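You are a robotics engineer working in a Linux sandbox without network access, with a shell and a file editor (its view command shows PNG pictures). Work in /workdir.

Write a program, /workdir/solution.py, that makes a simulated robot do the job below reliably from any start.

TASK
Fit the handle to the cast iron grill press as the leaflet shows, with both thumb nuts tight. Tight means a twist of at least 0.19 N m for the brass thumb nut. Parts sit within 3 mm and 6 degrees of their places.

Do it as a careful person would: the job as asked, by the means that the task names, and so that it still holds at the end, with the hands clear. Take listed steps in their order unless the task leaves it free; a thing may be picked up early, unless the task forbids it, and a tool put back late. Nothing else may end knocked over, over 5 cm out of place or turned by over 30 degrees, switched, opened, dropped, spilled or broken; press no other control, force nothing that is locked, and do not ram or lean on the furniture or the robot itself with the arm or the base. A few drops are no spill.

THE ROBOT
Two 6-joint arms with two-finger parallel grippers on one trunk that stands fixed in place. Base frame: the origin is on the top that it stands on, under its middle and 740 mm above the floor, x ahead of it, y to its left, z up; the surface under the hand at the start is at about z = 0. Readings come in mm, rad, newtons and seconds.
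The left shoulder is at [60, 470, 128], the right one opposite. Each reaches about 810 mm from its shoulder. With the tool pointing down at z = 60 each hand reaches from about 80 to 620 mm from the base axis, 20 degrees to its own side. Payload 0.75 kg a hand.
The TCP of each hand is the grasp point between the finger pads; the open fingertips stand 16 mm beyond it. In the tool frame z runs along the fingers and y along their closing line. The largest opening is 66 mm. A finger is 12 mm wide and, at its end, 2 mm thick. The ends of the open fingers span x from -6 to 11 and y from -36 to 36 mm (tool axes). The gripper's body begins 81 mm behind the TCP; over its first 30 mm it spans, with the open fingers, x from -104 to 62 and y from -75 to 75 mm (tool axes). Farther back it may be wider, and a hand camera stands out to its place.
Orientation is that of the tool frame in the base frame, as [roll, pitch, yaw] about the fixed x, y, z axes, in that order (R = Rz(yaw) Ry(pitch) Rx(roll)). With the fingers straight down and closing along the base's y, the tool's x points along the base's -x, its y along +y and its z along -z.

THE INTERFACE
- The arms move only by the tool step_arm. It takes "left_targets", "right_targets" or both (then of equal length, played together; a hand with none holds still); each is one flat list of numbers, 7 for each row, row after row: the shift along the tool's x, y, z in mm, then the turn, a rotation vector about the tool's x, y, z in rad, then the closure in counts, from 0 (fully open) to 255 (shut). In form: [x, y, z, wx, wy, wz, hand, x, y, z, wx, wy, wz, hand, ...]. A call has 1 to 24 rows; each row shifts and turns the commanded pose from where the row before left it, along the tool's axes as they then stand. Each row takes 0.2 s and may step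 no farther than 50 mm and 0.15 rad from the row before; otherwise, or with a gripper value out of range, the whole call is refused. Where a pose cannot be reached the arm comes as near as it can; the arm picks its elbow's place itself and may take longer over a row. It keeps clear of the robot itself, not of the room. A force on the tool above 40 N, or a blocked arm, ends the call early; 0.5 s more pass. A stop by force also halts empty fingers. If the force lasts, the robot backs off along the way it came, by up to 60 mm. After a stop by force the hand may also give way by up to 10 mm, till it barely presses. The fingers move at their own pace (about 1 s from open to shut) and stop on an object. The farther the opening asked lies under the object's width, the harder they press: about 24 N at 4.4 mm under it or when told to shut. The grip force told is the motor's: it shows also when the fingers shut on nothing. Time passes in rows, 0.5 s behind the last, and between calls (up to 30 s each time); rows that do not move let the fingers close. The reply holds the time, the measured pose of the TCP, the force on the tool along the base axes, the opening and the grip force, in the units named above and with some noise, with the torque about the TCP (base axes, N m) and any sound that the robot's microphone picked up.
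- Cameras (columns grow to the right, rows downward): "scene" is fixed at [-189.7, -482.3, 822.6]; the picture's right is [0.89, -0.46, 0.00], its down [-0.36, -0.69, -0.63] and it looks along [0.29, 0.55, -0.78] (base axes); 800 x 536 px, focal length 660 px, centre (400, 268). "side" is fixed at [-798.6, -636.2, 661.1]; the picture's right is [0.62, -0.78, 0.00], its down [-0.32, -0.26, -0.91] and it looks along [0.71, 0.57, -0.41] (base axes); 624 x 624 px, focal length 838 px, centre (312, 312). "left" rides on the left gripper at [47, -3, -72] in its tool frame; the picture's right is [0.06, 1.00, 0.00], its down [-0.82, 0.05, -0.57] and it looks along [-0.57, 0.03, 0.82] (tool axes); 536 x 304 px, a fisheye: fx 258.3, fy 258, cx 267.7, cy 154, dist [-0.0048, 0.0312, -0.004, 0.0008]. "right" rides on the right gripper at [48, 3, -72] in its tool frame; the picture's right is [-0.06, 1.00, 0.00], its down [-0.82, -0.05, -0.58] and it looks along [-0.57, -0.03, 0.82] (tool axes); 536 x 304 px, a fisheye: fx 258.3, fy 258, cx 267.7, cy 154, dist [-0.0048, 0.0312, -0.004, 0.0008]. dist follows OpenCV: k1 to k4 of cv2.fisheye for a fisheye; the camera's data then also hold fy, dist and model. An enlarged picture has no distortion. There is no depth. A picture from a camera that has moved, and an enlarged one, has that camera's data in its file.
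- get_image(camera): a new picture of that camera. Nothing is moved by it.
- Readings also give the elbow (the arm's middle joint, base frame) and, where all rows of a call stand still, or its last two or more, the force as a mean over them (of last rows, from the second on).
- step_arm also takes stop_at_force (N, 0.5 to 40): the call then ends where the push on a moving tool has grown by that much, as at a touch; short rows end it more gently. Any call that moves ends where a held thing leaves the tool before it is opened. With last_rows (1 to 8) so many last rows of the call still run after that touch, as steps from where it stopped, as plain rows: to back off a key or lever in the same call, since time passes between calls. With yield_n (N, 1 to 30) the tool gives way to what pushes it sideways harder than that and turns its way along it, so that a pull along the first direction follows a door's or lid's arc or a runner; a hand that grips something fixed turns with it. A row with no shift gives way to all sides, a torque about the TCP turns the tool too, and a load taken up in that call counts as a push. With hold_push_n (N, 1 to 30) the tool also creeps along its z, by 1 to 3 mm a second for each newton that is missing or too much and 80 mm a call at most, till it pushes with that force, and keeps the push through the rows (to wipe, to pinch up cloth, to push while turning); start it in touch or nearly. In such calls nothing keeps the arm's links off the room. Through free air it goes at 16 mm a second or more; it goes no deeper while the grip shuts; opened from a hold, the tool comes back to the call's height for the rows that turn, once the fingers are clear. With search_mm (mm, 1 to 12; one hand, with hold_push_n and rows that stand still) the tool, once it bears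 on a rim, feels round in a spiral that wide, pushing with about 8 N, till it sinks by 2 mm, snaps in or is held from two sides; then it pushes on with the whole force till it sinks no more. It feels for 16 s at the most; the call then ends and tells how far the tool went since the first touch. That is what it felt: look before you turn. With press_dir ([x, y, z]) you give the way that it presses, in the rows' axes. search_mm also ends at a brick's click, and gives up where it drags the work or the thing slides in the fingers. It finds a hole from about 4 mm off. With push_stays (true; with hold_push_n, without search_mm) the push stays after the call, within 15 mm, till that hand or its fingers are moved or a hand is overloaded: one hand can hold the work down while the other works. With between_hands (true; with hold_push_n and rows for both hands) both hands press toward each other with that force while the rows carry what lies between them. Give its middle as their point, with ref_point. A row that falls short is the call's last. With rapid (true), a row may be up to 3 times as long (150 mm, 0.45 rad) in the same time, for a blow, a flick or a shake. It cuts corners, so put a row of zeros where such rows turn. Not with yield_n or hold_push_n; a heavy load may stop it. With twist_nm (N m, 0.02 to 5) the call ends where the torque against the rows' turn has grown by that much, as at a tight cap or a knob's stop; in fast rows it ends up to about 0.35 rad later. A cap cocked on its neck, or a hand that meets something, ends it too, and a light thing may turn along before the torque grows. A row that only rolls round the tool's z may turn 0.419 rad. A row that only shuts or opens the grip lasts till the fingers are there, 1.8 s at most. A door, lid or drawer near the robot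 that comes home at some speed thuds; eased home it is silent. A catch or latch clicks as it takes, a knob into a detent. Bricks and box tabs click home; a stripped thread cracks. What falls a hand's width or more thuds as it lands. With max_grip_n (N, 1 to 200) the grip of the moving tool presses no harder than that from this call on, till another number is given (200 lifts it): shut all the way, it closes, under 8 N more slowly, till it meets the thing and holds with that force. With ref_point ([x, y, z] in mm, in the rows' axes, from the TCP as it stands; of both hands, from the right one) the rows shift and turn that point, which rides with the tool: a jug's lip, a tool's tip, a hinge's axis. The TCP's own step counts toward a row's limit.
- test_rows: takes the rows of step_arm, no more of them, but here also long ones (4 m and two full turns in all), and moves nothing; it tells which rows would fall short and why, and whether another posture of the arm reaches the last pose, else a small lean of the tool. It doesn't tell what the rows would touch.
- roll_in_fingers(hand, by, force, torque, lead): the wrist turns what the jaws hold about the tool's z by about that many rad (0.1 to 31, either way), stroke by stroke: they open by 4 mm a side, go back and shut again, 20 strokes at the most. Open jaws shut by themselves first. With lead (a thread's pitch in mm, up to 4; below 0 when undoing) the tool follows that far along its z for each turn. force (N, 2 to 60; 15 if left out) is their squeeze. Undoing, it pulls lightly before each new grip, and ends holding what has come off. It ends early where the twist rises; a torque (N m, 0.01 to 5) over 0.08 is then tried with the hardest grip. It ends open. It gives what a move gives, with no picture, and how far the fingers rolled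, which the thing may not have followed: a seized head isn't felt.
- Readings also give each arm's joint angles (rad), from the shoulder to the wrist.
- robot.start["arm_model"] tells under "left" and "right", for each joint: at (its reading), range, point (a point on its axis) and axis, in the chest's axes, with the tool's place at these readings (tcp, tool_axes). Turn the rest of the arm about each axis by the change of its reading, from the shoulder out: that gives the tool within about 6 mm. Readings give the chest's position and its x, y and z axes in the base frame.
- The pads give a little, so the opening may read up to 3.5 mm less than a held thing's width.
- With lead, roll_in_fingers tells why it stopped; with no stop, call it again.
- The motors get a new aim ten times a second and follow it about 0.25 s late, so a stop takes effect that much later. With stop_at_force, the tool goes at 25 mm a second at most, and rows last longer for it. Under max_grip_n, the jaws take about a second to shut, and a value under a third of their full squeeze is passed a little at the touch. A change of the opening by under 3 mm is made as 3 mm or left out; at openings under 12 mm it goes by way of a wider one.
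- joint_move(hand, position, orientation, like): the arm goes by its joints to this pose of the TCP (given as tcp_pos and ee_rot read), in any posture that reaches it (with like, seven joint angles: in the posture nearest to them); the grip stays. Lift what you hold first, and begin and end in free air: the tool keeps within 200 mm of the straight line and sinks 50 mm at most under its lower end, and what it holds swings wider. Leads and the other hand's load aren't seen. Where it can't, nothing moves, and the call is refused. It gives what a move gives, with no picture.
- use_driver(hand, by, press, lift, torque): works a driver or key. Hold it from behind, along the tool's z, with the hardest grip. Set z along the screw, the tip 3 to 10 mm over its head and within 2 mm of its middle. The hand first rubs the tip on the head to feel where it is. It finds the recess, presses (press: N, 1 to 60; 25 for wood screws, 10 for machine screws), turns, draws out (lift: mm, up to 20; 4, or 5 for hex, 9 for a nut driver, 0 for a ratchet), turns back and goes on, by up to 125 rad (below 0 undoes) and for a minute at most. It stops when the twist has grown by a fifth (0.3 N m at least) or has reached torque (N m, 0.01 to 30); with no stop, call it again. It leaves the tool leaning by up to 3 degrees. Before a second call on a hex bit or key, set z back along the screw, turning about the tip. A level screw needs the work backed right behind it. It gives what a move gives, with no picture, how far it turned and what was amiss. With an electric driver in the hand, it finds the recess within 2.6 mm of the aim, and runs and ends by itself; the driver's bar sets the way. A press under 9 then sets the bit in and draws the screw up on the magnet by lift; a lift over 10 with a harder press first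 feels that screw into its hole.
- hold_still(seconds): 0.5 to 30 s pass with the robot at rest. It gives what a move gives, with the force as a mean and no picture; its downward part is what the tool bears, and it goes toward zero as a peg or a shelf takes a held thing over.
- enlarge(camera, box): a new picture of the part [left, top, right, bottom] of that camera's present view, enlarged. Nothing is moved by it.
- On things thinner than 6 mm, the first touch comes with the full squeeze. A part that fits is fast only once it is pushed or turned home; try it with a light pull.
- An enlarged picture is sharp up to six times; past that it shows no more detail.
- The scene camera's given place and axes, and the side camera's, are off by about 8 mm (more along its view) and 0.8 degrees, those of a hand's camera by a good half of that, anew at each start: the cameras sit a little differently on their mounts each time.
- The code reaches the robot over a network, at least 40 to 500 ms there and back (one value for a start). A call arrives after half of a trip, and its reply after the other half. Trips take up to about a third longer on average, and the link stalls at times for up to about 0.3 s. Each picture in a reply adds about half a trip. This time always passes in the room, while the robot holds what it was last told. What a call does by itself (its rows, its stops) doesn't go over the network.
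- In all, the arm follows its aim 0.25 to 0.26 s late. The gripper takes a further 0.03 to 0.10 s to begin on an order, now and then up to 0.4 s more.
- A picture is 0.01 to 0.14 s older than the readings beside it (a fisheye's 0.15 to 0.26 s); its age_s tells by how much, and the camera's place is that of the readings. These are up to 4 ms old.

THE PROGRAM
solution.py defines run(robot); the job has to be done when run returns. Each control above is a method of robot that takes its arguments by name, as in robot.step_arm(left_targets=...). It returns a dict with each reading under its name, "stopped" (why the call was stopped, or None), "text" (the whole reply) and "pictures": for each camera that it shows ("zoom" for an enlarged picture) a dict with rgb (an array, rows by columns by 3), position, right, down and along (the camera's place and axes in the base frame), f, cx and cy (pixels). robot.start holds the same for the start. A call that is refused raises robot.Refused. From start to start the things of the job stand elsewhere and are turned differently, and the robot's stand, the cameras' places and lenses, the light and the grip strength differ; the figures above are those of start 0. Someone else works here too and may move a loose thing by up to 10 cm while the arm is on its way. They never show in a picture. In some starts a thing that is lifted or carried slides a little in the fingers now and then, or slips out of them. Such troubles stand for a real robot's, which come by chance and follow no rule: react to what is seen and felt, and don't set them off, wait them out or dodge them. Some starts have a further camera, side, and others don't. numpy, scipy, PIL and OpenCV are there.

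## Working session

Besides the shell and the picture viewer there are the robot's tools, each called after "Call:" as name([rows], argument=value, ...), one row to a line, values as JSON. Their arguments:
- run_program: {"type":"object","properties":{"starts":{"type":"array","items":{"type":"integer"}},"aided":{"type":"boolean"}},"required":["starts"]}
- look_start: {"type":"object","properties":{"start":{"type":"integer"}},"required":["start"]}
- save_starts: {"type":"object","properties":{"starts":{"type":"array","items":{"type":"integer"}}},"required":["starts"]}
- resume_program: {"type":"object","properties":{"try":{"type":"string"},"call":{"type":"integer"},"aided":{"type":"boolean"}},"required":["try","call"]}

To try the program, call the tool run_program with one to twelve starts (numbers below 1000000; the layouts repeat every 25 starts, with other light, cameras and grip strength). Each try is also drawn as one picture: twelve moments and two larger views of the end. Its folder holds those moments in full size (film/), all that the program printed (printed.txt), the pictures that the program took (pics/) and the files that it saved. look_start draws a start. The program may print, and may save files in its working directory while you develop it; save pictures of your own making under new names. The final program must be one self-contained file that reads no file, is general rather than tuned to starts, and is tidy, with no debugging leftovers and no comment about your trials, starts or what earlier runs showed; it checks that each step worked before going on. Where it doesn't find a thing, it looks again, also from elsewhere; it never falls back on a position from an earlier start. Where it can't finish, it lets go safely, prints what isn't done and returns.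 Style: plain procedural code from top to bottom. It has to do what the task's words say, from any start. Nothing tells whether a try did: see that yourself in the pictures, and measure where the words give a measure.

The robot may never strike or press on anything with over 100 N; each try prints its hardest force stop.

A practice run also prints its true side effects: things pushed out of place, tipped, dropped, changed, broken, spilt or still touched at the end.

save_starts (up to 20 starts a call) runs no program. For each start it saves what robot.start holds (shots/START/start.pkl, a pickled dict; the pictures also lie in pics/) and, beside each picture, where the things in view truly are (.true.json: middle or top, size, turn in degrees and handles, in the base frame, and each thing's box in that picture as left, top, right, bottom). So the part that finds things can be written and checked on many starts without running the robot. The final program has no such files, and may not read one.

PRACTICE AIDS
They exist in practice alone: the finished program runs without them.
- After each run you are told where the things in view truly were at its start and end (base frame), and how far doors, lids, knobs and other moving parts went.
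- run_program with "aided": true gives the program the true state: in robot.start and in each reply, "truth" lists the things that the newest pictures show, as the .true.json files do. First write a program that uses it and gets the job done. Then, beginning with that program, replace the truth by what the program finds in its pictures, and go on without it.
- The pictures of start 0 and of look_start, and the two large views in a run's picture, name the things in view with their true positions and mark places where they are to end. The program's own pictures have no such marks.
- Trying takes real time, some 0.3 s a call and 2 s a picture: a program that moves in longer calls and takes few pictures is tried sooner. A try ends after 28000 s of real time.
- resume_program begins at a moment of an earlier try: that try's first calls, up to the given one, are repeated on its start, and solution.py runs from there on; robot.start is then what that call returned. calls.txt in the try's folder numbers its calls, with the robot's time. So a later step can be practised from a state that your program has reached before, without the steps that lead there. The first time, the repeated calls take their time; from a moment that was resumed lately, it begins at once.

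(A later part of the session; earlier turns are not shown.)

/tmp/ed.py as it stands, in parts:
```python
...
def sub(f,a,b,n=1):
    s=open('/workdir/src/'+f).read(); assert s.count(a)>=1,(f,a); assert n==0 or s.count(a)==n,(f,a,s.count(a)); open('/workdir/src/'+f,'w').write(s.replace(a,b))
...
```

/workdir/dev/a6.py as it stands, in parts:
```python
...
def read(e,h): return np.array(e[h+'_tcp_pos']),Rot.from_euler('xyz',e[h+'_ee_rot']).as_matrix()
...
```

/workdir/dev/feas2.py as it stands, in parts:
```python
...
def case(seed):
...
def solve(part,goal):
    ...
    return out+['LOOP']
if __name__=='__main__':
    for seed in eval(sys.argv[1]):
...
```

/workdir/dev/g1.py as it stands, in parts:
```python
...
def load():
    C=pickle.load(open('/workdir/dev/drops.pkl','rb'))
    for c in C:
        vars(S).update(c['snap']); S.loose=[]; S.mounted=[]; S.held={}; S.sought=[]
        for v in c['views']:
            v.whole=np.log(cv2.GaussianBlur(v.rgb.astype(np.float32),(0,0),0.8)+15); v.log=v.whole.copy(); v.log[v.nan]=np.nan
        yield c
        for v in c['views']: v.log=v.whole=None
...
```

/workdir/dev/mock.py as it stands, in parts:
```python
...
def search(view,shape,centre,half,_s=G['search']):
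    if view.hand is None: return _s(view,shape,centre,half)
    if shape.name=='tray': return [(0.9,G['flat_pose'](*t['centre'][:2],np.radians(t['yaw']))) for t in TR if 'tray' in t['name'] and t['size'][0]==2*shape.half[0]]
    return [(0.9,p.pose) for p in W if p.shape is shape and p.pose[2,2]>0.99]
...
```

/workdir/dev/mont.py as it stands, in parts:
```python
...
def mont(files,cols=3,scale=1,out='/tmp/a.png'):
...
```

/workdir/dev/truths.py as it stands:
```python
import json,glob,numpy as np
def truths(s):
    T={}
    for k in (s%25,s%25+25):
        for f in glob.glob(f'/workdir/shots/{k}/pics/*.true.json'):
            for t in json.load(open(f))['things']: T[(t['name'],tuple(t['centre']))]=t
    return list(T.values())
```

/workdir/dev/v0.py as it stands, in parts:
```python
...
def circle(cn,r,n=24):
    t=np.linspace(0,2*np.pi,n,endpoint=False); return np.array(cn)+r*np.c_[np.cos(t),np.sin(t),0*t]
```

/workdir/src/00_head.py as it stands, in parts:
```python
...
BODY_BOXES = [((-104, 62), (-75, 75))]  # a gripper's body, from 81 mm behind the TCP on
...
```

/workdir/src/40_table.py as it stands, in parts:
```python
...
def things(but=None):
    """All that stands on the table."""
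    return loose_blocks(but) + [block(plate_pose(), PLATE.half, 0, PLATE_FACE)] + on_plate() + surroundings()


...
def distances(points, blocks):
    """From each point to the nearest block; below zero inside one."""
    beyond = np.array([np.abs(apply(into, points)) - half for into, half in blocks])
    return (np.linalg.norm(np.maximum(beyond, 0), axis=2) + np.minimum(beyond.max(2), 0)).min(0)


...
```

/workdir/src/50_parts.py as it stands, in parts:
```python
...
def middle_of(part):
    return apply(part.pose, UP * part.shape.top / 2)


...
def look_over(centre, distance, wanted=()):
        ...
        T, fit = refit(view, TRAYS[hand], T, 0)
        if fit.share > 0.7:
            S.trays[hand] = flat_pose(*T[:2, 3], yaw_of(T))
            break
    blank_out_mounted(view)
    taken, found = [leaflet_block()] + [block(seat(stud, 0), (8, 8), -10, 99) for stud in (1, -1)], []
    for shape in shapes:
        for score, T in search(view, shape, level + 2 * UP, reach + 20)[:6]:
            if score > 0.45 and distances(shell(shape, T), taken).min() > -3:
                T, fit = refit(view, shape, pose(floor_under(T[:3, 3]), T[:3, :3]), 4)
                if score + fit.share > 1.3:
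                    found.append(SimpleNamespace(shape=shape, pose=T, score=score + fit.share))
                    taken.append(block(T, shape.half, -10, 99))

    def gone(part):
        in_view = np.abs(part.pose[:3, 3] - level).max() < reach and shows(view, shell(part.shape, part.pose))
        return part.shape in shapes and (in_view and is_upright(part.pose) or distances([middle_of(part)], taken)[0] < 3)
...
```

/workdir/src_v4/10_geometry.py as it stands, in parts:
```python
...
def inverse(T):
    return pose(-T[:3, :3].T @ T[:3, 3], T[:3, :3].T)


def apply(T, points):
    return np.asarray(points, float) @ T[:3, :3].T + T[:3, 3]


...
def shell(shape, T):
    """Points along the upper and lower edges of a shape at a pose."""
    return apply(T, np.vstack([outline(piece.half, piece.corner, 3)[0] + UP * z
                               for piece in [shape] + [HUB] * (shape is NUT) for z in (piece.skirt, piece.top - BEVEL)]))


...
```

Call:
run_program(starts=[500,502,503,505,508,510,513,516,519,521,522,524])

```text
start 500: the program ran to its end; ended at 765 s after 430 calls; force stops 0; side effects: none; picture: runs/026_start500/film.png
truly, at the start (base frame, mm): grill press plate middle [167.0, -26.0, 44.0], turned -88.0 degrees; wooden press handle middle [160.0, 204.0, 15.0], turned -93.0 degrees; steel standoff middle [86.0, 273.0, 22.0], turned 25.0 degrees; steel standoff middle [88.0, 170.0, 22.0], turned -93.0 degrees; brass thumb nut middle [131.0, -287.0, 12.0], turned 113.0 degrees; brass thumb nut middle [81.0, -244.0, 12.0], turned -180.0 degrees; grill press leaflet middle [378.0, -78.0, 133.0], turned -100.0 degrees; press nut tray middle [135.0, -265.0, 7.0], turned -90.0 degrees; press handle tray middle [125.0,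 206.0, 7.0], turned -93.0 degrees
truly, at the end (base frame, mm): grill press plate middle [172.0, -23.0, 44.0], turned -90.0 degrees; wooden press handle middle [172.0, -23.0, 63.0], turned -90.0 degrees; steel standoff middle [172.0, 25.0, 34.0], turned 26.0 degrees; steel standoff middle [173.0, -72.0, 34.0], turned -19.0 degrees; brass thumb nut middle [172.0, 25.0, 81.0], turned -3.0 degrees; brass thumb nut middle [173.0, -71.0, 81.0], turned 176.0 degrees; press nut tray middle [135.0, -265.0, 7.0], turned -90.0 degrees; press handle tray middle [125.0, 206.0, 7.0], turned -93.0 degrees; grill press leaflet middle [378.0, -78.0, 133.0], turned -100.0 degrees
The handle is fitted and both nuts are tight.

start 502: the program ran to its end; ended at 727 s after 423 calls; force stops 0; side effects: none; picture: runs/026_start502/film.png
truly, at the start (base frame, mm): grill press plate middle [137.0, -47.0, 44.0], turned -89.0 degrees; wooden press handle middle [164.0, 180.0, 15.0], turned -94.0 degrees; steel standoff middle [107.0, 267.0, 22.0], turned -154.0 degrees; steel standoff middle [101.0, 207.0, 22.0], turned 24.0 degrees; brass thumb nut middle [79.0, -230.0, 12.0], turned -72.0 degrees; brass thumb nut middle [126.0, -262.0, 12.0], turned -109.0 degrees; grill press leaflet middle [377.0, -12.0, 133.0], turned -95.0 degrees; press nut tray middle [135.0, -265.0, 7.0], turned -90.0 degrees; press handle tray middle [129.0, 182.0, 7.0], turned -94.0 degrees
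truly, at the end (base frame, mm): grill press plate middle [168.0, -50.0, 44.0], turned -105.0 degrees; wooden press handle middle [167.0, -50.0, 63.0], turned -104.0 degrees; steel standoff middle [179.0, -4.0, 34.0], turned -108.0 degrees; steel standoff middle [155.0, -96.0, 34.0], turned 69.0 degrees; brass thumb nut middle [155.0, -97.0, 81.0], turned -100.0 degrees; brass thumb nut middle [180.0, -4.0, 81.0], turned 173.0 degrees; press nut tray middle [135.0, -265.0, 7.0], turned -90.0 degrees; press handle tray middle [129.0, 182.0, 7.0], turned -94.0 degrees
The handle is fitted and both nuts are tight.

start 503: the program ran to its end; ended at 807 s after 425 calls; force stops 0; side effects: none; picture: runs/026_start503/film.png
truly, at the start (base frame, mm): grill press plate middle [137.0, -65.0, 44.0], turned -80.0 degrees; wooden press handle middle [170.0, 203.0, 15.0], turned -88.0 degrees; steel standoff middle [64.0, 236.0, 22.0], turned 167.0 degrees; steel standoff middle [193.0, 101.0, 18.0], turned -142.0 degrees; brass thumb nut middle [205.0, -262.0, 12.0], turned 177.0 degrees; brass thumb nut middle [143.0, -314.0, 12.0], turned -159.0 degrees; grill press leaflet middle [358.0, 3.0, 133.0], turned -87.0 degrees; press handle tray middle [135.0, 202.0, 7.0], turned -88.0 degrees; press nut tray middle [137.0, -268.0, 7.0], turned -96.0 degrees
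truly, at the end (base frame, mm): grill press plate middle [170.0, -73.0, 44.0], turned -98.0 degrees; wooden press handle middle [170.0, -72.0, 63.0], turned 82.0 degrees; steel standoff middle [164.0, -120.0, 34.0], turned -109.0 degrees; steel standoff middle [177.0, -25.0, 34.0], turned -165.0 degrees; brass thumb nut middle [164.0, -120.0, 81.0], turned 107.0 degrees; brass thumb nut middle [177.0, -25.0, 81.0], turned 84.0 degrees; press nut tray middle [137.0, -268.0, 7.0], turned -96.0 degrees; press handle tray middle [135.0, 202.0, 7.0], turned -88.0 degrees
The handle is fitted and both nuts are tight.

start 505: the program ran to its end; ended at 785 s after 479 calls; force stops 0; side effects: none; picture: runs/026_start505/film.png
truly, at the start (base frame, mm): grill press plate middle [142.0, 24.0, 44.0], turned -91.0 degrees; wooden press handle middle [170.0, 235.0, 15.0], turned -90.0 degrees; steel standoff middle [77.0, 210.0, 22.0], turned 150.0 degrees; steel standoff middle [123.0, 233.0, 22.0], turned 105.0 degrees; brass thumb nut middle [198.0, -244.0, 12.0], turned 178.0 degrees; brass thumb nut middle [99.0, -246.0, 12.0], turned 68.0 degrees; grill press leaflet middle [384.0, -76.0, 133.0], turned -87.0 degrees; press nut tray middle [157.0, -219.0, 7.0], turned -98.0 degrees; press handle tray middle [135.0, 235.0, 7.0], turned -90.0 degrees
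truly, at the end (base frame, mm): grill press plate middle [168.0, 27.0, 44.0], turned -86.0 degrees; wooden press handle middle [168.0, 28.0, 63.0], turned 94.0 degrees; steel standoff middle [165.0, 75.0, 34.0], turned 153.0 degrees; steel standoff middle [171.0, -21.0, 34.0], turned 154.0 degrees; brass thumb nut middle [171.0, -20.0, 81.0], turned 161.0 degrees; brass thumb nut middle [164.0, 75.0, 81.0], turned -7.0 degrees; press handle tray middle [135.0, 235.0, 7.0], turned -90.0 degrees; press nut tray middle [157.0, -219.0, 7.0], turned -98.0 degrees; grill press leaflet middle [384.0, -76.0, 133.0], turned -87.0 degrees
The handle is fitted and both nuts are tight.

start 508: the program ran to its end; ended at 733 s after 415 calls; force stops 0; side effects: none; picture: runs/026_start508/film.png
truly, at the start (base frame, mm): grill press plate middle [148.0, -47.0, 44.0], turned -106.0 degrees; wooden press handle middle [166.0, 189.0, 15.0], turned -87.0 degrees; steel standoff middle [90.0, 191.0, 22.0], turned -87.0 degrees; steel standoff middle [87.0, 291.0, 18.0], turned 102.0 degrees; brass thumb nut middle [195.0, -277.0, 12.0], turned -177.0 degrees; brass thumb nut middle [131.0, -271.0, 12.0], turned -138.0 degrees; grill press leaflet middle [342.0, -75.0, 133.0], turned -91.0 degrees; press handle tray middle [131.0, 187.0, 7.0], turned -87.0 degrees; press nut tray middle [122.0, -261.0, 7.0], turned -80.0 degrees
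truly, at the end (base frame, mm): grill press plate middle [179.0, -45.0, 44.0], turned -97.0 degrees; wooden press handle middle [179.0, -45.0, 63.0], turned 83.0 degrees; steel standoff middle [184.0, 3.0, 34.0], turned -4.0 degrees; steel standoff middle [173.0, -92.0, 34.0], turned 170.0 degrees; brass thumb nut middle [173.0, -93.0, 81.0], turned -131.0 degrees; brass thumb nut middle [184.0, 3.0, 81.0], turned 126.0 degrees; press nut tray middle [122.0, -261.0, 7.0], turned -80.0 degrees; press handle tray middle [131.0, 187.0, 7.0], turned -87.0 degrees; grill press leaflet middle [342.0, -75.0, 133.0], turned -91.0 degrees
The handle is fitted and both nuts are tight.

start 510: the program ran to its end; ended at 793 s after 424 calls; force stops 0; side effects: none; picture: runs/026_start510/film.png
truly, at the start (base frame, mm): grill press plate middle [179.0, -51.0, 44.0], turned -79.0 degrees; wooden press handle middle [150.0, 209.0, 15.0], turned -62.0 degrees; steel standoff middle [197.0, 279.0, 18.0], turned -69.0 degrees; steel standoff middle [40.0, 213.0, 22.0], turned 160.0 degrees; brass thumb nut middle [168.0, -271.0, 12.0], turned 134.0 degrees; brass thumb nut middle [69.0, -233.0, 12.0], turned -36.0 degrees; grill press leaflet middle [388.0, -146.0, 133.0], turned -82.0 degrees; press handle tray middle [123.0, 188.0, 7.0], turned -76.0 degrees; press nut tray middle [135.0, -265.0, 7.0], turned -90.0 degrees
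truly, at the end (base frame, mm): grill press plate middle [180.0, -51.0, 44.0], turned -79.0 degrees; wooden press handle middle [180.0, -51.0, 63.0], turned -79.0 degrees; steel standoff middle [170.0, -4.0, 34.0], turned -162.0 degrees; steel standoff middle [189.0, -99.0, 34.0], turned -114.0 degrees; brass thumb nut middle [170.0, -4.0, 81.0], turned 50.0 degrees; brass thumb nut middle [189.0, -98.0, 81.0], turned -122.0 degrees; press nut tray middle [135.0, -265.0, 7.0], turned -90.0 degrees; grill press leaflet middle [388.0, -146.0, 133.0], turned -82.0 degrees; press handle tray middle [123.0, 188.0, 7.0], turned -76.0 degrees
The handle is fitted and both nuts are tight.

start 513: the program ran to its end; ended at 714 s after 431 calls; force stops 0; side effects: none; picture: runs/026_start513/film.png
truly, at the start (base frame, mm): grill press plate middle [144.0, -50.0, 44.0], turned -86.0 degrees; wooden press handle middle [170.0, 185.0, 15.0], turned -90.0 degrees; steel standoff middle [88.0, 190.0, 22.0], turned 151.0 degrees; steel standoff middle [83.0, 130.0, 22.0], turned 77.0 degrees; brass thumb nut middle [223.0, -290.0, 12.0], turned -41.0 degrees; brass thumb nut middle [107.0, -292.0, 12.0], turned 173.0 degrees; grill press leaflet middle [365.0, 17.0, 133.0], turned -88.0 degrees; press handle tray middle [135.0, 185.0, 7.0], turned -90.0 degrees; press nut tray middle [155.0, -257.0, 7.0], turned -95.0 degrees
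truly, at the end (base frame, mm): grill press plate middle [175.0, -46.0, 44.0], turned -101.0 degrees; wooden press handle middle [176.0, -46.0, 63.0], turned -101.0 degrees; steel standoff middle [166.0, -92.0, 34.0], turned -149.0 degrees; steel standoff middle [185.0, 2.0, 34.0], turned 152.0 degrees; brass thumb nut middle [185.0, 2.0, 81.0], turned -18.0 degrees; brass thumb nut middle [166.0, -93.0, 81.0], turned 155.0 degrees; press nut tray middle [155.0, -257.0, 7.0], turned -95.0 degrees; press handle tray middle [135.0, 185.0, 7.0], turned -90.0 degrees
The handle is fitted and both nuts are tight.

start 516: the program ran to its end; ended at 839 s after 415 calls; force stops 0; side effects: none; picture: runs/026_start516/film.png
truly, at the start (base frame, mm): grill press plate middle [177.0, -34.0, 44.0], turned -80.0 degrees; wooden press handle middle [222.0, 192.0, 15.0], turned -87.0 degrees; steel standoff middle [115.0, 154.0, 22.0], turned -106.0 degrees; steel standoff middle [178.0, 210.0, 22.0], turned 13.0 degrees; brass thumb nut middle [152.0, -230.0, 12.0], turned -112.0 degrees; brass thumb nut middle [208.0, -304.0, 12.0], turned -49.0 degrees; grill press leaflet middle [408.0, -131.0, 133.0], turned -85.0 degrees; press handle tray middle [187.0, 190.0, 7.0], turned -87.0 degrees; press nut tray middle [185.0, -265.0, 7.0], turned -90.0 degrees
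truly, at the end (base frame, mm): grill press plate middle [180.0, -36.0, 44.0], turned -82.0 degrees; wooden press handle middle [180.0, -37.0, 63.0], turned -82.0 degrees; steel standoff middle [187.0, -83.0, 34.0], turned -39.0 degrees; steel standoff middle [173.0, 11.0, 34.0], turned 5.0 degrees; brass thumb nut middle [187.0, -83.0, 81.0], turned 163.0 degrees; brass thumb nut middle [173.0, 12.0, 81.0], turned -93.0 degrees; press nut tray middle [185.0, -265.0, 7.0], turned -90.0 degrees; press handle tray middle [187.0, 190.0, 7.0], turned -87.0 degrees; grill press leaflet middle [408.0, -131.0, 133.0], turned -85.0 degrees
The handle is fitted and both nuts are tight.

start 519: the program ran to its end; ended at 759 s after 459 calls; force stops 0; side effects: none; picture: runs/026_start519/film.png
truly, at the start (base frame, mm): grill press plate middle [131.0, -44.0, 44.0], turned -101.0 degrees; wooden press handle middle [156.0, 198.0, 15.0], turned -91.0 degrees; steel standoff middle [119.0, 183.0, 22.0], turned 96.0 degrees; steel standoff middle [55.0, 282.0, 22.0], turned 151.0 degrees; brass thumb nut middle [175.0, -323.0, 12.0], turned -120.0 degrees; brass thumb nut middle [204.0, -275.0, 12.0], turned 75.0 degrees; grill press leaflet middle [378.0, -91.0, 133.0], turned -79.0 degrees; press nut tray middle [135.0, -265.0, 7.0], turned -90.0 degrees; press handle tray middle [121.0, 198.0, 7.0], turned -91.0 degrees
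truly, at the end (base frame, mm): grill press plate middle [173.0, -39.0, 44.0], turned -91.0 degrees; wooden press handle middle [172.0, -39.0, 63.0], turned -91.0 degrees; steel standoff middle [174.0, 9.0, 34.0], turned 110.0 degrees; steel standoff middle [172.0, -87.0, 34.0], turned -122.0 degrees; brass thumb nut middle [172.0, -87.0, 81.0], turned 125.0 degrees; brass thumb nut middle [174.0, 9.0, 81.0], turned -56.0 degrees; press nut tray middle [135.0, -265.0, 7.0], turned -90.0 degrees; press handle tray middle [121.0, 198.0, 7.0], turned -91.0 degrees; grill press leaflet middle [378.0, -91.0, 133.0], turned -79.0 degrees
The handle is fitted and both nuts are tight.

start 521: the program ran to its end; ended at 763 s after 483 calls; force stops 0; side effects: none; picture: runs/026_start521/film.png
truly, at the start (base frame, mm): grill press plate middle [138.0, -9.0, 44.0], turned 84.0 degrees; wooden press handle middle [120.0, 235.0, 15.0], turned -90.0 degrees; steel standoff middle [25.0, 234.0, 22.0], turned -177.0 degrees; steel standoff middle [68.0, 176.0, 22.0], turned 8.0 degrees; brass thumb nut middle [120.0, -239.0, 12.0], turned -69.0 degrees; brass thumb nut middle [19.0, -220.0, 12.0], turned 121.0 degrees; grill press leaflet middle [330.0, 37.0, 133.0], turned -93.0 degrees; press handle tray middle [85.0, 235.0, 7.0], turned -90.0 degrees; press nut tray middle [85.0, -215.0, 7.0], turned -90.0 degrees
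truly, at the end (base frame, mm): grill press plate middle [162.0, -9.0, 44.0], turned 86.0 degrees; wooden press handle middle [162.0, -10.0, 63.0], turned -94.0 degrees; steel standoff middle [158.0, -57.0, 34.0], turned -105.0 degrees; steel standoff middle [165.0, 38.0, 34.0], turned 91.0 degrees; brass thumb nut middle [158.0, -57.0, 81.0], turned -158.0 degrees; brass thumb nut middle [165.0, 39.0, 81.0], turned 13.0 degrees; press handle tray middle [85.0, 235.0, 7.0], turned -90.0 degrees; press nut tray middle [85.0, -215.0, 7.0], turned -90.0 degrees; grill press leaflet middle [330.0, 37.0, 133.0], turned -93.0 degrees
The handle is fitted and both nuts are tight.

start 522: the program ran to its end; ended at 781 s after 423 calls; force stops 0; side effects: none; picture: runs/026_start522/film.png
truly, at the start (base frame, mm): grill press plate middle [146.0, -53.0, 44.0], turned -84.0 degrees; wooden press handle middle [160.0, 174.0, 15.0], turned -98.0 degrees; steel standoff middle [59.0, 233.0, 22.0], turned -103.0 degrees; steel standoff middle [208.0, 251.0, 22.0], turned 179.0 degrees; brass thumb nut middle [154.0, -274.0, 12.0], turned 54.0 degrees; brass thumb nut middle [53.0, -192.0, 12.0], turned 8.0 degrees; grill press leaflet middle [383.0, -1.0, 133.0], turned -85.0 degrees; press handle tray middle [126.0, 179.0, 7.0], turned -98.0 degrees; press nut tray middle [122.0, -250.0, 7.0], turned -91.0 degrees
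truly, at the end (base frame, mm): grill press plate middle [169.0, -53.0, 44.0], turned -97.0 degrees; wooden press handle middle [169.0, -52.0, 63.0], turned -97.0 degrees; steel standoff middle [164.0, -101.0, 34.0], turned -41.0 degrees; steel standoff middle [175.0, -5.0, 34.0], turned 143.0 degrees; brass thumb nut middle [175.0, -5.0, 81.0], turned 24.0 degrees; brass thumb nut middle [164.0, -100.0, 81.0], turned 43.0 degrees; press nut tray middle [122.0, -250.0, 7.0], turned -90.0 degrees; press handle tray middle [126.0, 179.0, 7.0], turned -98.0 degrees
The handle is fitted and both nuts are tight.

start 524: the program ran to its end; ended at 946 s after 516 calls; force stops 0; side effects: none; picture: runs/026_start524/film.png
truly, at the start (base frame, mm): grill press plate middle [174.0, -55.0, 44.0], turned -119.0 degrees; wooden press handle middle [151.0, 212.0, 15.0], turned -87.0 degrees; steel standoff middle [47.0, 158.0, 22.0], turned 103.0 degrees; steel standoff middle [54.0, 256.0, 22.0], turned 38.0 degrees; brass thumb nut middle [124.0, -213.0, 12.0], turned 162.0 degrees; brass thumb nut middle [74.0, -250.0, 12.0], turned 156.0 degrees; grill press leaflet middle [390.0, -41.0, 133.0], turned -88.0 degrees; press handle tray middle [116.0, 210.0, 7.0], turned -87.0 degrees; press nut tray middle [135.0, -265.0, 7.0], turned -90.0 degrees
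truly, at the end (base frame, mm): grill press plate middle [182.0, -54.0, 44.0], turned -117.0 degrees; wooden press handle middle [182.0, -55.0, 63.0], turned 63.0 degrees; steel standoff middle [203.0, -12.0, 34.0], turned -177.0 degrees; steel standoff middle [160.0, -97.0, 34.0], turned 85.0 degrees; brass thumb nut middle [204.0, -11.0, 81.0], turned 146.0 degrees; brass thumb nut middle [160.0, -97.0, 81.0], turned 117.0 degrees; press nut tray middle [135.0, -265.0, 7.0], turned -90.0 degrees; press handle tray middle [116.0, 210.0, 7.0], turned -87.0 degrees; grill press leaflet middle [390.0, -41.0, 133.0], turned -88.0 degrees
The handle is fitted and both nuts are tight.
```

```bash
cd /workdir; cp -r src src_v5; for d in runs/026_*; do echo $d $(grep -c MISHAP $d/notes.txt) $(grep TIGHT $d/notes.txt | cut -d' ' -f4| cut -c1-5); grep -E "MISHAP|stage|examine|<" $d/notes.txt | cut -c1-170 | head -8; done; wc -l /tmp/f1.txt; grep -E "FAIL|LOOP" /tmp/f1.txt | cut -c1-150
```

```text
runs/026_start500 0 0.237 0.237
runs/026_start502 0 0.237 0.237
runs/026_start503 0 0.237 0.237
runs/026_start505 0 0.237 0.218
runs/026_start508 0 0.237 0.237
runs/026_start510 0 0.199 0.237
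runs/026_start513 0 0.237 0.237
runs/026_start516 0 0.237 0.237
runs/026_start519 0 0.218 0.237
runs/026_start521 0 0.237 0.218
runs/026_start522 0 0.237 0.237
runs/026_start524 2 0.237 0.237
[159 312s]    <step_arm> ['stopped in row 6 (left hand): the held thing left the tool; the commanded pose is now the measured one'] stopped in row 6 (left hand): the held
[159 312s] MISHAP the standoff slipped out of the fingers
[174 340s] examine standoff [ 58.   253.92  21.92] 133 [ 58.21 251.91  23.69] 2
[187 370s]    <step_arm> ['stopped in row 5 (left hand): the held thing left the tool; the commanded pose is now the measured one'] stopped in row 5 (left hand): the held
[187 370s] MISHAP the standoff slipped out of the fingers
[203 402s] examine standoff [ 60.57 254.59  21.87] 174 [ 59.94 253.18  21.95] 1
147 /tmp/f1.txt
36 standoff 90 [104. 264.  12.] yaw 99 rolled ['FAIL'] 10
49 standoff 90 [71. 45.  8.] yaw 5  ['FAIL'] 5
59 nut 180 [147. -29.  20.] yaw 2  ['FAIL'] 13
61 standoff 90 [62. 52.  8.] yaw 77  ['FAIL'] 4
66 handle 90 [154. -58.  27.] yaw 41  ['FAIL'] 1
68 standoff 90 [107. 130.   8.] yaw 278  ['FAIL'] 6
73 nut 180 [177. -78.  20.] yaw 343  ['FAIL'] 17
100 nut 90 [135. -35.  24.] yaw 317  ['FAIL'] 9
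106 nut 180 [194. -43.  20.] yaw 131  ['FAIL'] 12
113 standoff 0 [ 86. -34.  18.] yaw 41  ['FAIL'] 5
116 standoff 90 [114. 183.  12.] yaw 182 rolled ['FAIL'] 3
127 nut 180 [ 82. -85.   8.] yaw 25  ['FAIL'] 6
143 handle 90 [186.  21.  27.] yaw 354  ['FAIL'] 1
152 nut 0 [134. -86.  20.] yaw 6  ['FAIL'] 11
153 nut 90 [133. -51.  24.] yaw 155  ['FAIL'] 9
```

View /workdir/runs/026_start524/film.png

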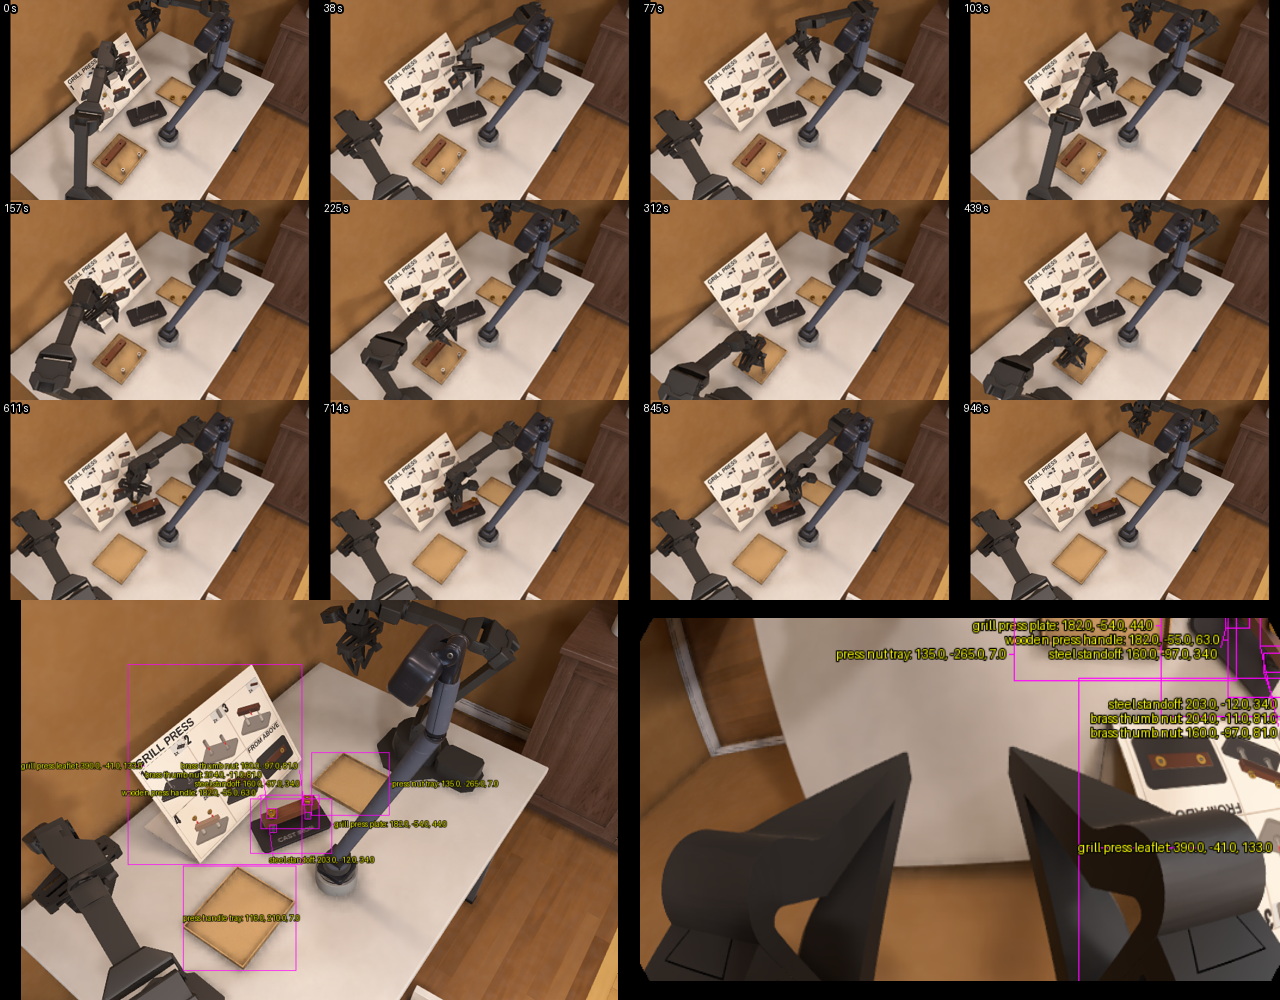

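```bash
cd /workdir; cat > /tmp/a.py <<'E'
import pickle,sys,numpy as np
for s in sys.argv[1:]:
    L=pickle.load(open(f'/workdir/runs/{s}/log.pkl','rb'))['log']; print(s)
    for i,e in enumerate(L):
        a=e['args']
        if 'twist_nm' in a and (e['r']['stopped'] or a['twist_nm']>0.15):
            h='left' if 'left_targets' in a else 'right'; p=L[i-1]['r']; r=e['r']; n=L[i+1]['r']
            print('  ',e['n'],h,round(a['twist_nm'],3),'turned',round(r[h+'_joint angles'][6]-p[h+'_joint angles'][6],3),'tq before',p[h+'_torque'][2],'after',r[h+'_torque'][2],'grip',p[h+'_grasp_force'],r[h+'_grasp_force'],'gap',p[h+'_finger_gap'],r[h+'_finger_gap'],(r['stopped'] or '')[:110][28:])
E
python3 /tmp/a.py 026_start510 026_start505 026_start519 026_start500 026_start522
```

```text
026_start510
   314 right 0.14 turned 5.554 tq before 0.06 after -0.12 grip 27.9 27.5 gap 22.0 22.0 d): the torque grew by the amount asked; the commanded pose is now the measured on
   323 right 0.237 turned 0.484 tq before 0.06 after 0.21 grip 28.4 28.5 gap 22.4 22.0 
   329 right 0.237 turned 0.495 tq before 0.12 after 0.25 grip 27.4 27.8 gap 22.4 21.7 
   338 right 0.218 turned 0.487 tq before 0.01 after 0.25 grip 28.1 28.2 gap 22.8 22.0 
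   347 right 0.218 turned 0.496 tq before 0.14 after 0.2 grip 27.8 27.7 gap 22.4 21.7 
   354 right 0.2 turned 0.033 tq before 0.01 after -0.07 grip 27.7 28.3 gap 22.0 22.0 ): the torque grew by the amount asked; the commanded pose is now the measured one
   407 left 0.14 turned -5.574 tq before -0.08 after -0.15 grip 27.7 27.8 gap 22.0 22.0 ): the torque grew by the amount asked; the commanded pose is now the measured one
   415 left 0.237 turned -0.492 tq before 0.03 after 0.17 grip 28.1 28.3 gap 22.4 22.0 
   420 left 0.237 turned -0.065 tq before 0.03 after -0.09 grip 27.7 27.5 gap 22.0 22.0 : the torque grew by the amount asked; the commanded pose is now the measured one
026_start505
   378 left 0.14 turned -4.116 tq before -0.01 after -0.28 grip 24.1 24.1 gap 22.0 22.0 ): the torque grew by the amount asked; the commanded pose is now the measured one
   386 left 0.237 turned -0.464 tq before -0.04 after -0.14 grip 24.6 23.9 gap 23.1 22.0 ): the torque grew by the amount asked; the commanded pose is now the measured one
   446 right 0.14 turned 4.389 tq before -0.01 after -0.26 grip 24.3 23.2 gap 22.4 22.0 d): the torque grew by the amount asked; the commanded pose is now the measured on
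   455 right 0.237 turned 0.492 tq before -0.01 after 0.1 grip 23.4 24.2 gap 22.4 22.0 
   463 right 0.237 turned 0.48 tq before 0.06 after 0.31 grip 24.0 24.1 gap 22.4 21.7 
   469 right 0.218 turned 0.489 tq before 0.05 after 0.24 grip 24.2 24.3 gap 22.0 21.3 
   475 right 0.218 turned 0.042 tq before 0.04 after -0.14 grip 23.5 24.5 gap 22.0 22.0 ): the torque grew by the amount asked; the commanded pose is now the measured one
026_start519
   365 left 0.14 turned -5.411 tq before -0.02 after -0.23 grip 33.3 33.1 gap 22.1 21.8 ): the torque grew by the amount asked; the commanded pose is now the measured one
   371 left 0.237 turned -0.481 tq before 0.04 after 0.31 grip 32.4 33.2 gap 22.9 21.8 
   378 left 0.237 turned -0.492 tq before 0.13 after 0.27 grip 33.2 33.3 gap 22.3 21.4 
   385 left 0.218 turned -0.019 tq before -0.01 after -0.18 grip 33.3 33.1 gap 21.8 21.8 : the torque grew by the amount asked; the commanded pose is now the measured one
   448 right 0.14 turned 4.419 tq before 0.01 after -0.35 grip 32.8 32.7 gap 22.1 21.8 d): the torque grew by the amount asked; the commanded pose is now the measured on
   455 right 0.237 turned 0.049 tq before -0.03 after -0.19 grip 33.0 33.2 gap 22.1 21.8 ): the torque grew by the amount asked; the commanded pose is now the measured one
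026_start500
   353 right 0.14 turned 4.215 tq before -0.05 after -0.22 grip 33.2 33.2 gap 22.4 22.0 d): the torque grew by the amount asked; the commanded pose is now the measured on
   360 right 0.237 turned 0.377 tq before 0.02 after -0.1 grip 32.8 33.4 gap 22.8 22.0 d): the torque grew by the amount asked; the commanded pose is now the measured on
   420 left 0.14 turned -4.657 tq before -0.04 after -0.31 grip 32.9 32.9 gap 22.0 22.0 ): the torque grew by the amount asked; the commanded pose is now the measured one
   426 left 0.237 turned -0.355 tq before -0.12 after -0.12 grip 33.1 33.1 gap 22.8 22.0 : the torque grew by the amount asked; the commanded pose is now the measured one
026_start522
   345 right 0.14 turned 4.496 tq before -0.03 after -0.26 grip 32.9 33.4 gap 22.0 21.8 d): the torque grew by the amount asked; the commanded pose is now the measured on
   352 right 0.237 turned 0.162 tq before -0.06 after -0.2 grip 33.3 32.8 gap 22.0 21.8 ): the torque grew by the amount asked; the commanded pose is now the measured one
   413 left 0.14 turned -4.243 tq before 0.07 after -0.09 grip 33.1 33.2 gap 22.5 22.1 ): the torque grew by the amount asked; the commanded pose is now the measured one
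   419 left 0.237 turned -0.037 tq before -0.03 after -0.16 grip 33.0 33.0 gap 22.3 22.3 : the torque grew by the amount asked; the commanded pose is now the measured one
```

```bash
cd /workdir; cat > /tmp/a.py <<'E'
import sys,glob,re,ast; sys.path.insert(0,'/workdir/dev')
import numpy as np
from truths import truths
for d in sorted(glob.glob('/workdir/runs/02[2356]_*')):
    n=int(d.split('start')[1])%25; T=[t for t in truths(n) if 'tray' not in t['name']]; out=[]; seen=set()
    try: lines=open(d+'/notes.txt').read().split('\n')
    except Exception: continue
    for l in lines:
        if 'MISHAP' in l and ('slip' in l or 'DROP' in l): break
        m=re.search(r'^\[(\d+) (\d+)s\] look \w+ \[[^\]]*\] (\[.*\)\])',l)
        if m:
            for name,p,sc in ast.literal_eval(m[3]):
                e=min([np.hypot(p[0]-t['centre'][0],p[1]-t['centre'][1]) for t in T if name in t['name']] or [0])
                k=(name,round(p[0]/15),round(p[1]/15))
                if e>13 and k not in seen: seen.add(k); out.append((m[2],name,p[:2],sc,round(e)))
    print(d[-12:],out, [l[:70] for l in lines if 'no longer' in l or 'stud is not' in l][:2])
E
python3 /tmp/a.py | cut -c1-260; wc -l /tmp/f1.txt
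```

```text
/022_start12 [] []
023_start302 [('78', 'nut', [140.1, -101.1], 1.32, 143)] []
023_start303 [] []
023_start304 [('322', 'standoff', [187.8, 156.1], 1.7, 59)] []
023_start306 [] []
023_start307 [] []
023_start308 [('68', 'nut', [121.3, -90.7], 1.34, 181)] []
023_start311 [] []
023_start314 [] []
023_start315 [('66', 'nut', [149.8, -116.4], 1.36, 99)] []
023_start317 [] []
023_start319 [('67', 'nut', [113.4, -89.9], 1.32, 206), ('334', 'standoff', [250.9, 205.1], 1.75, 134)] ['[169 311s] MISHAP a stud is not where it was', '[199 368s] MISHAP a stud is not where it was']
023_start322 [('82', 'nut', [153.5, -101.8], 1.46, 135), ('685', 'nut', [96.8, -314.6], 1.78, 70)] []
025_start401 [] []
025_start403 [] []
025_start406 [] []
025_start409 [] []
025_start412 [] []
025_start415 [('76', 'nut', [145.7, -116.5], 1.3, 98)] []
025_start418 [] ['[173 382s] MISHAP the standoff is no longer where it was', '[216 500s] MISHAP the standoff is no longer where it was']
025_start420 [] ['[1160 2653s] MISHAP the nut is no longer where it was']
026_start500 [] []
026_start502 [] []
026_start503 [] []
026_start505 [] []
026_start508 [] []
026_start510 [] []
026_start513 [('72', 'nut', [145.0, -100.3], 1.4, 195)] []
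026_start516 [('86', 'nut', [175.0, -77.4], 1.38, 154)] []
026_start519 [] []
026_start521 [] []
026_start522 [] []
026_start524 [] []
159 /tmp/f1.txt
```

```bash
cd /workdir; pkill -f feas2; cat > /tmp/p.py <<'E'
import sys; sys.path.insert(0,'/workdir/dev')
from ed import *
sub('50_parts.py','''            if score > 0.45 and distances(shell(shape, T), taken).min() > -3:''','''            if score > 0.45 and distances([T[:3, 3], *shell(shape, T)], taken).min() > -3:''')
E
python3 /tmp/p.py; grep -E "FAIL|LOOP" /tmp/f1.txt | cut -d' ' -f1 | tr '\n' ','; echo; grep -E "[lr] -[0-9]\.[0-9]" /tmp/f1.txt | cut -c1-150; cat > /tmp/a.py <<'E'
import sys; sys.path.insert(0,'/workdir/dev')
from feas2 import *
off.BODY_BOXES[:]=[((-104,62),(-32,32)),((-45,35),(-75,75))]
off.BODY=np.array([point for xs, ys in off.BODY_BOXES for point in product(np.linspace(*xs, 8), np.linspace(*ys, 7), (-81, -111))])
for seed in eval(sys.argv[1]):
    part,goal,txt=case(seed); t=time.time(); print(txt,solve(part,goal),round(time.time()-t),flush=True)
E
(python3 /tmp/a.py "[11,13,36,49,59,61,66,68,73]" > /tmp/g1.txt & python3 /tmp/a.py "[100,106,113,116,127,143,152,153]" > /tmp/g2.txt; wait); cat /tmp/g1.txt /tmp/g2.txt
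```

```text
36,49,59,61,66,68,73,100,106,113,116,127,143,152,153,172,173,178,179,181,183,
23 standoff 90 [124. -52.   8.] yaw 340 rolled ['r -4.0 end [160. -15.] ->90', 'direct r 1.6 [ 90. -52.]'] 5
24 standoff 90 [92. 96.  8.] yaw 228  ['l -1.0  [-42.  13.] ->90', 'l 1.5  [90. 38.] ->0', 'direct l 5.5 [-0. 18.]'] 11
25 nut 90 [165. -92.  24.] yaw 37  ['r -1.4  [127. -46.] ->90', 'direct r 4.1 [ 90. -52.]'] 10
35 standoff 90 [109. 239.  12.] yaw 28 rolled ['l -0.3 end [-152.  -15.] ->90', 'l 1.5  [90. 38.] ->0', 'direct l 5.5 [-0. 18.]'] 33
38 standoff 90 [114. 118.  12.] yaw 16  ['l -0.2 end [16. 30.] ->90', 'l 1.5  [90. 38.] ->0', 'direct l 5.5 [-0. 18.]'] 28
43 nut 90 [126.  18.  12.] yaw 302 rolled ['l -0.4  [-148.  -42.] ->90', 'direct l 4.6 [ 90. -38.]'] 26
47 standoff 90 [54. 85.  8.] yaw 83 rolled ['l -3.1  [-7. 27.] ->90', 'direct l 1.6 [180. -52.]'] 51
50 nut 90 [ 256. -127.   12.] yaw 26  ['r -3.1 end [-154.   15.] ->90', 'direct r 4.1 [ 90. -52.]'] 16
54 standoff 90 [143. -38.  20.] yaw 12  ['r -0.4  [102.   0.] ->90', 'r 1.5  [-90.  38.] ->0', 'direct r 3.7 [-30.   6.]'] 16
74 standoff 90 [ 82. 136.  12.] yaw 210 rolled ['l -1.0  [-60.  13.] ->90', 'direct l 1.6 [-90. -52.]'] 14
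82 nut 180 [163. -69.  20.] yaw 90  ['r -3.7  [-165.   -0.] ->180', 'r 1.3  [-15.  38.] ->90', 'direct r 3.4 [-60. -39.]'] 73
87 nut 180 [174. -65.  20.] yaw 216  ['r -1.6  [-159.   -0.] ->180', 'r 1.3  [ 0. 38.] ->90', 'direct r 4.3 [ 90. -45.]'] 31
95 standoff 90 [140.  31.  20.] yaw 191 rolled ['l -0.4  [-79.  -0.] ->90', 'direct l 1.6 [-90. -52.]'] 13
104 nut 0 [162. -10.  20.] yaw 295  ['l -2.4  [85. 20.] ->0', 'direct l 4.4 [90.  6.]'] 19
105 standoff 90 [133.  55.  20.] yaw 246  ['l -3.1  [156.  -0.] ->90', 'direct l 1.6 [-90. -52.]'] 6
108 standoff 90 [112.  17.   8.] yaw 177  ['l -2.0  [-93. -27.] ->90', 'l 1.5  [90. 38.] ->0', 'direct l 5.5 [-0.  0.]'] 9
118 standoff 90 [107.  39.   8.] yaw 15  ['l -3.1  [105.   0.] ->90', 'l 1.5  [90. 38.] ->0', 'direct l 5.5 [-0.  0.]'] 10
119 standoff 90 [132. 157.   8.] yaw 0 rolled ['l -4.0 end [180. -15.] ->90', 'l 1.5  [90. 38.] ->0', 'direct l 5.5 [15.  0.]'] 6
121 standoff 90 [ 76. 152.  12.] yaw 270 rolled ['l -3.1  [ 0. 26.] ->90', 'l 1.5  [90. 38.] ->0', 'direct l 5.5 [ -0. -18.]'] 18
126 standoff 90 [153. -69.  20.] yaw 213  ['r -1.4  [-57.   0.] ->90', 'direct r 1.6 [ 90. -52.]'] 7
133 nut 180 [229. -75.   8.] yaw 330  ['r -2.3  [180.  -0.] ->180', 'r 1.3  [-45.  38.] ->90', 'direct r 4.1 [120. -52.]'] 45
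139 standoff 90 [ 147. -109.   20.] yaw 349  ['r -0.4  [-101.   -0.] ->90', 'direct r 1.6 [ 90. -52.]'] 9
140 nut 90 [  27. -150.   12.] yaw 188  ['r -3.8  [ 98. -29.] ->90', 'direct r 4.3 [120. -45.]'] 6
150 nut 90 [ 106. -283.   16.] yaw 331 rolled ['r -1.3  [61. 13.] ->90', 'direct r 0.6 [ 60. -42.]'] 9
160 standoff 90 [124.  82.   8.] yaw 104 rolled ['l -3.1  [14. 13.] ->90', 'direct l 1.6 [-90. -52.]'] 16
11 standoff 90 [131.  12.   8.] yaw 342 rolled ['FAIL'] 5
13 handle 90 [127. 125.  19.] yaw 12  ['FAIL'] 1
36 standoff 90 [104. 264.  12.] yaw 99 rolled ['FAIL'] 3
49 standoff 90 [71. 45.  8.] yaw 5  ['l 2.6 end [ 5. 30.] ->90', 'direct l 1.6 [-90. -52.]'] 5
59 nut 180 [147. -29.  20.] yaw 2  ['FAIL'] 11
61 standoff 90 [62. 52.  8.] yaw 77  ['l 0.4  [167. -38.] ->90', 'l 1.5  [90. 38.] ->0', 'direct l 5.5 [-0. 24.]'] 17
66 handle 90 [154. -58.  27.] yaw 41  ['FAIL'] 1
68 standoff 90 [107. 130.   8.] yaw 278  ['FAIL'] 4
73 nut 180 [177. -78.  20.] yaw 343  ['FAIL'] 18
100 nut 90 [135. -35.  24.] yaw 317  ['FAIL'] 7
106 nut 180 [194. -43.  20.] yaw 131  ['FAIL'] 17
113 standoff 0 [ 86. -34.  18.] yaw 41  ['FAIL'] 6
116 standoff 90 [114. 183.  12.] yaw 182 rolled ['FAIL'] 4
127 nut 180 [ 82. -85.   8.] yaw 25  ['FAIL'] 9
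143 handle 90 [186.  21.  27.] yaw 354  ['FAIL'] 1
152 nut 0 [134. -86.  20.] yaw 6  ['FAIL'] 14
153 nut 90 [133. -51.  24.] yaw 155  ['FAIL'] 7
```

```bash
cd /workdir; grep -E "FAIL" /tmp/f1.txt | tail -6; cat > dev/feas4.py <<'E'
import sys; sys.path.insert(0,'/workdir/dev')
from feas2 import *
def picture(part,txt,extra=()):
    im=np.full((400,400,3),255,np.uint8); c=middle_of(part)
    def px(p): return np.round(np.c_[200-(p[:,1]-c[1])*2,200-(p[:,0]-c[0])*2]).astype(np.int32)
    for into,half in things(but=part):
        P=apply(inverse(into),half*np.array(list(product((1,-1),repeat=3))))
        if P[:,2].max()>200 and half[0]==310: P=P[P[:,2]<0.5]; 
        cv2.polylines(im,[cv2.convexHull(px(P))],True,(0,0,0) if P[:,2].max()>30 else (150,150,255),1)
    for p in px(shell(part.shape,part.pose)): cv2.circle(im,tuple(map(int,p)),1,(255,0,0),-1)
    for pts,col in extra:
        for p in px(pts): cv2.circle(im,tuple(map(int,p)),1,col,-1)
    cv2.putText(im,txt[:44],(3,14),0,0.45,(0,120,0)); cv2.rectangle(im,(0,0),(399,399),(0,0,0)); return im
if __name__=='__main__':
    ims=[]
    for seed in eval(sys.argv[1]):
        part,goal,txt=case(seed); ims.append(picture(part,txt))
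    mont(ims,4,1,'/tmp/m.png')
E
python3 dev/feas4.py "[11,36,49,61,68,113,116,23,47,119,121,160]"
```

```text
172 standoff 90 [183. 100.  12.] yaw 158  ['FAIL'] 6
173 nut 180 [156. -76.  20.] yaw 318  ['FAIL'] 8
178 nut 90 [196. -49.  24.] yaw 322  ['FAIL'] 6
179 handle 90 [ 59. 218.  19.] yaw 157  ['FAIL'] 0
181 nut 180 [ 230. -152.    8.] yaw 135  ['r 1.5  [ 75. -20.] ->180', 'r 1.3  [ 0. 38.] ->90', 'FAIL'] 62
183 handle 90 [127. 117.  19.] yaw 11  ['FAIL'] 1
```

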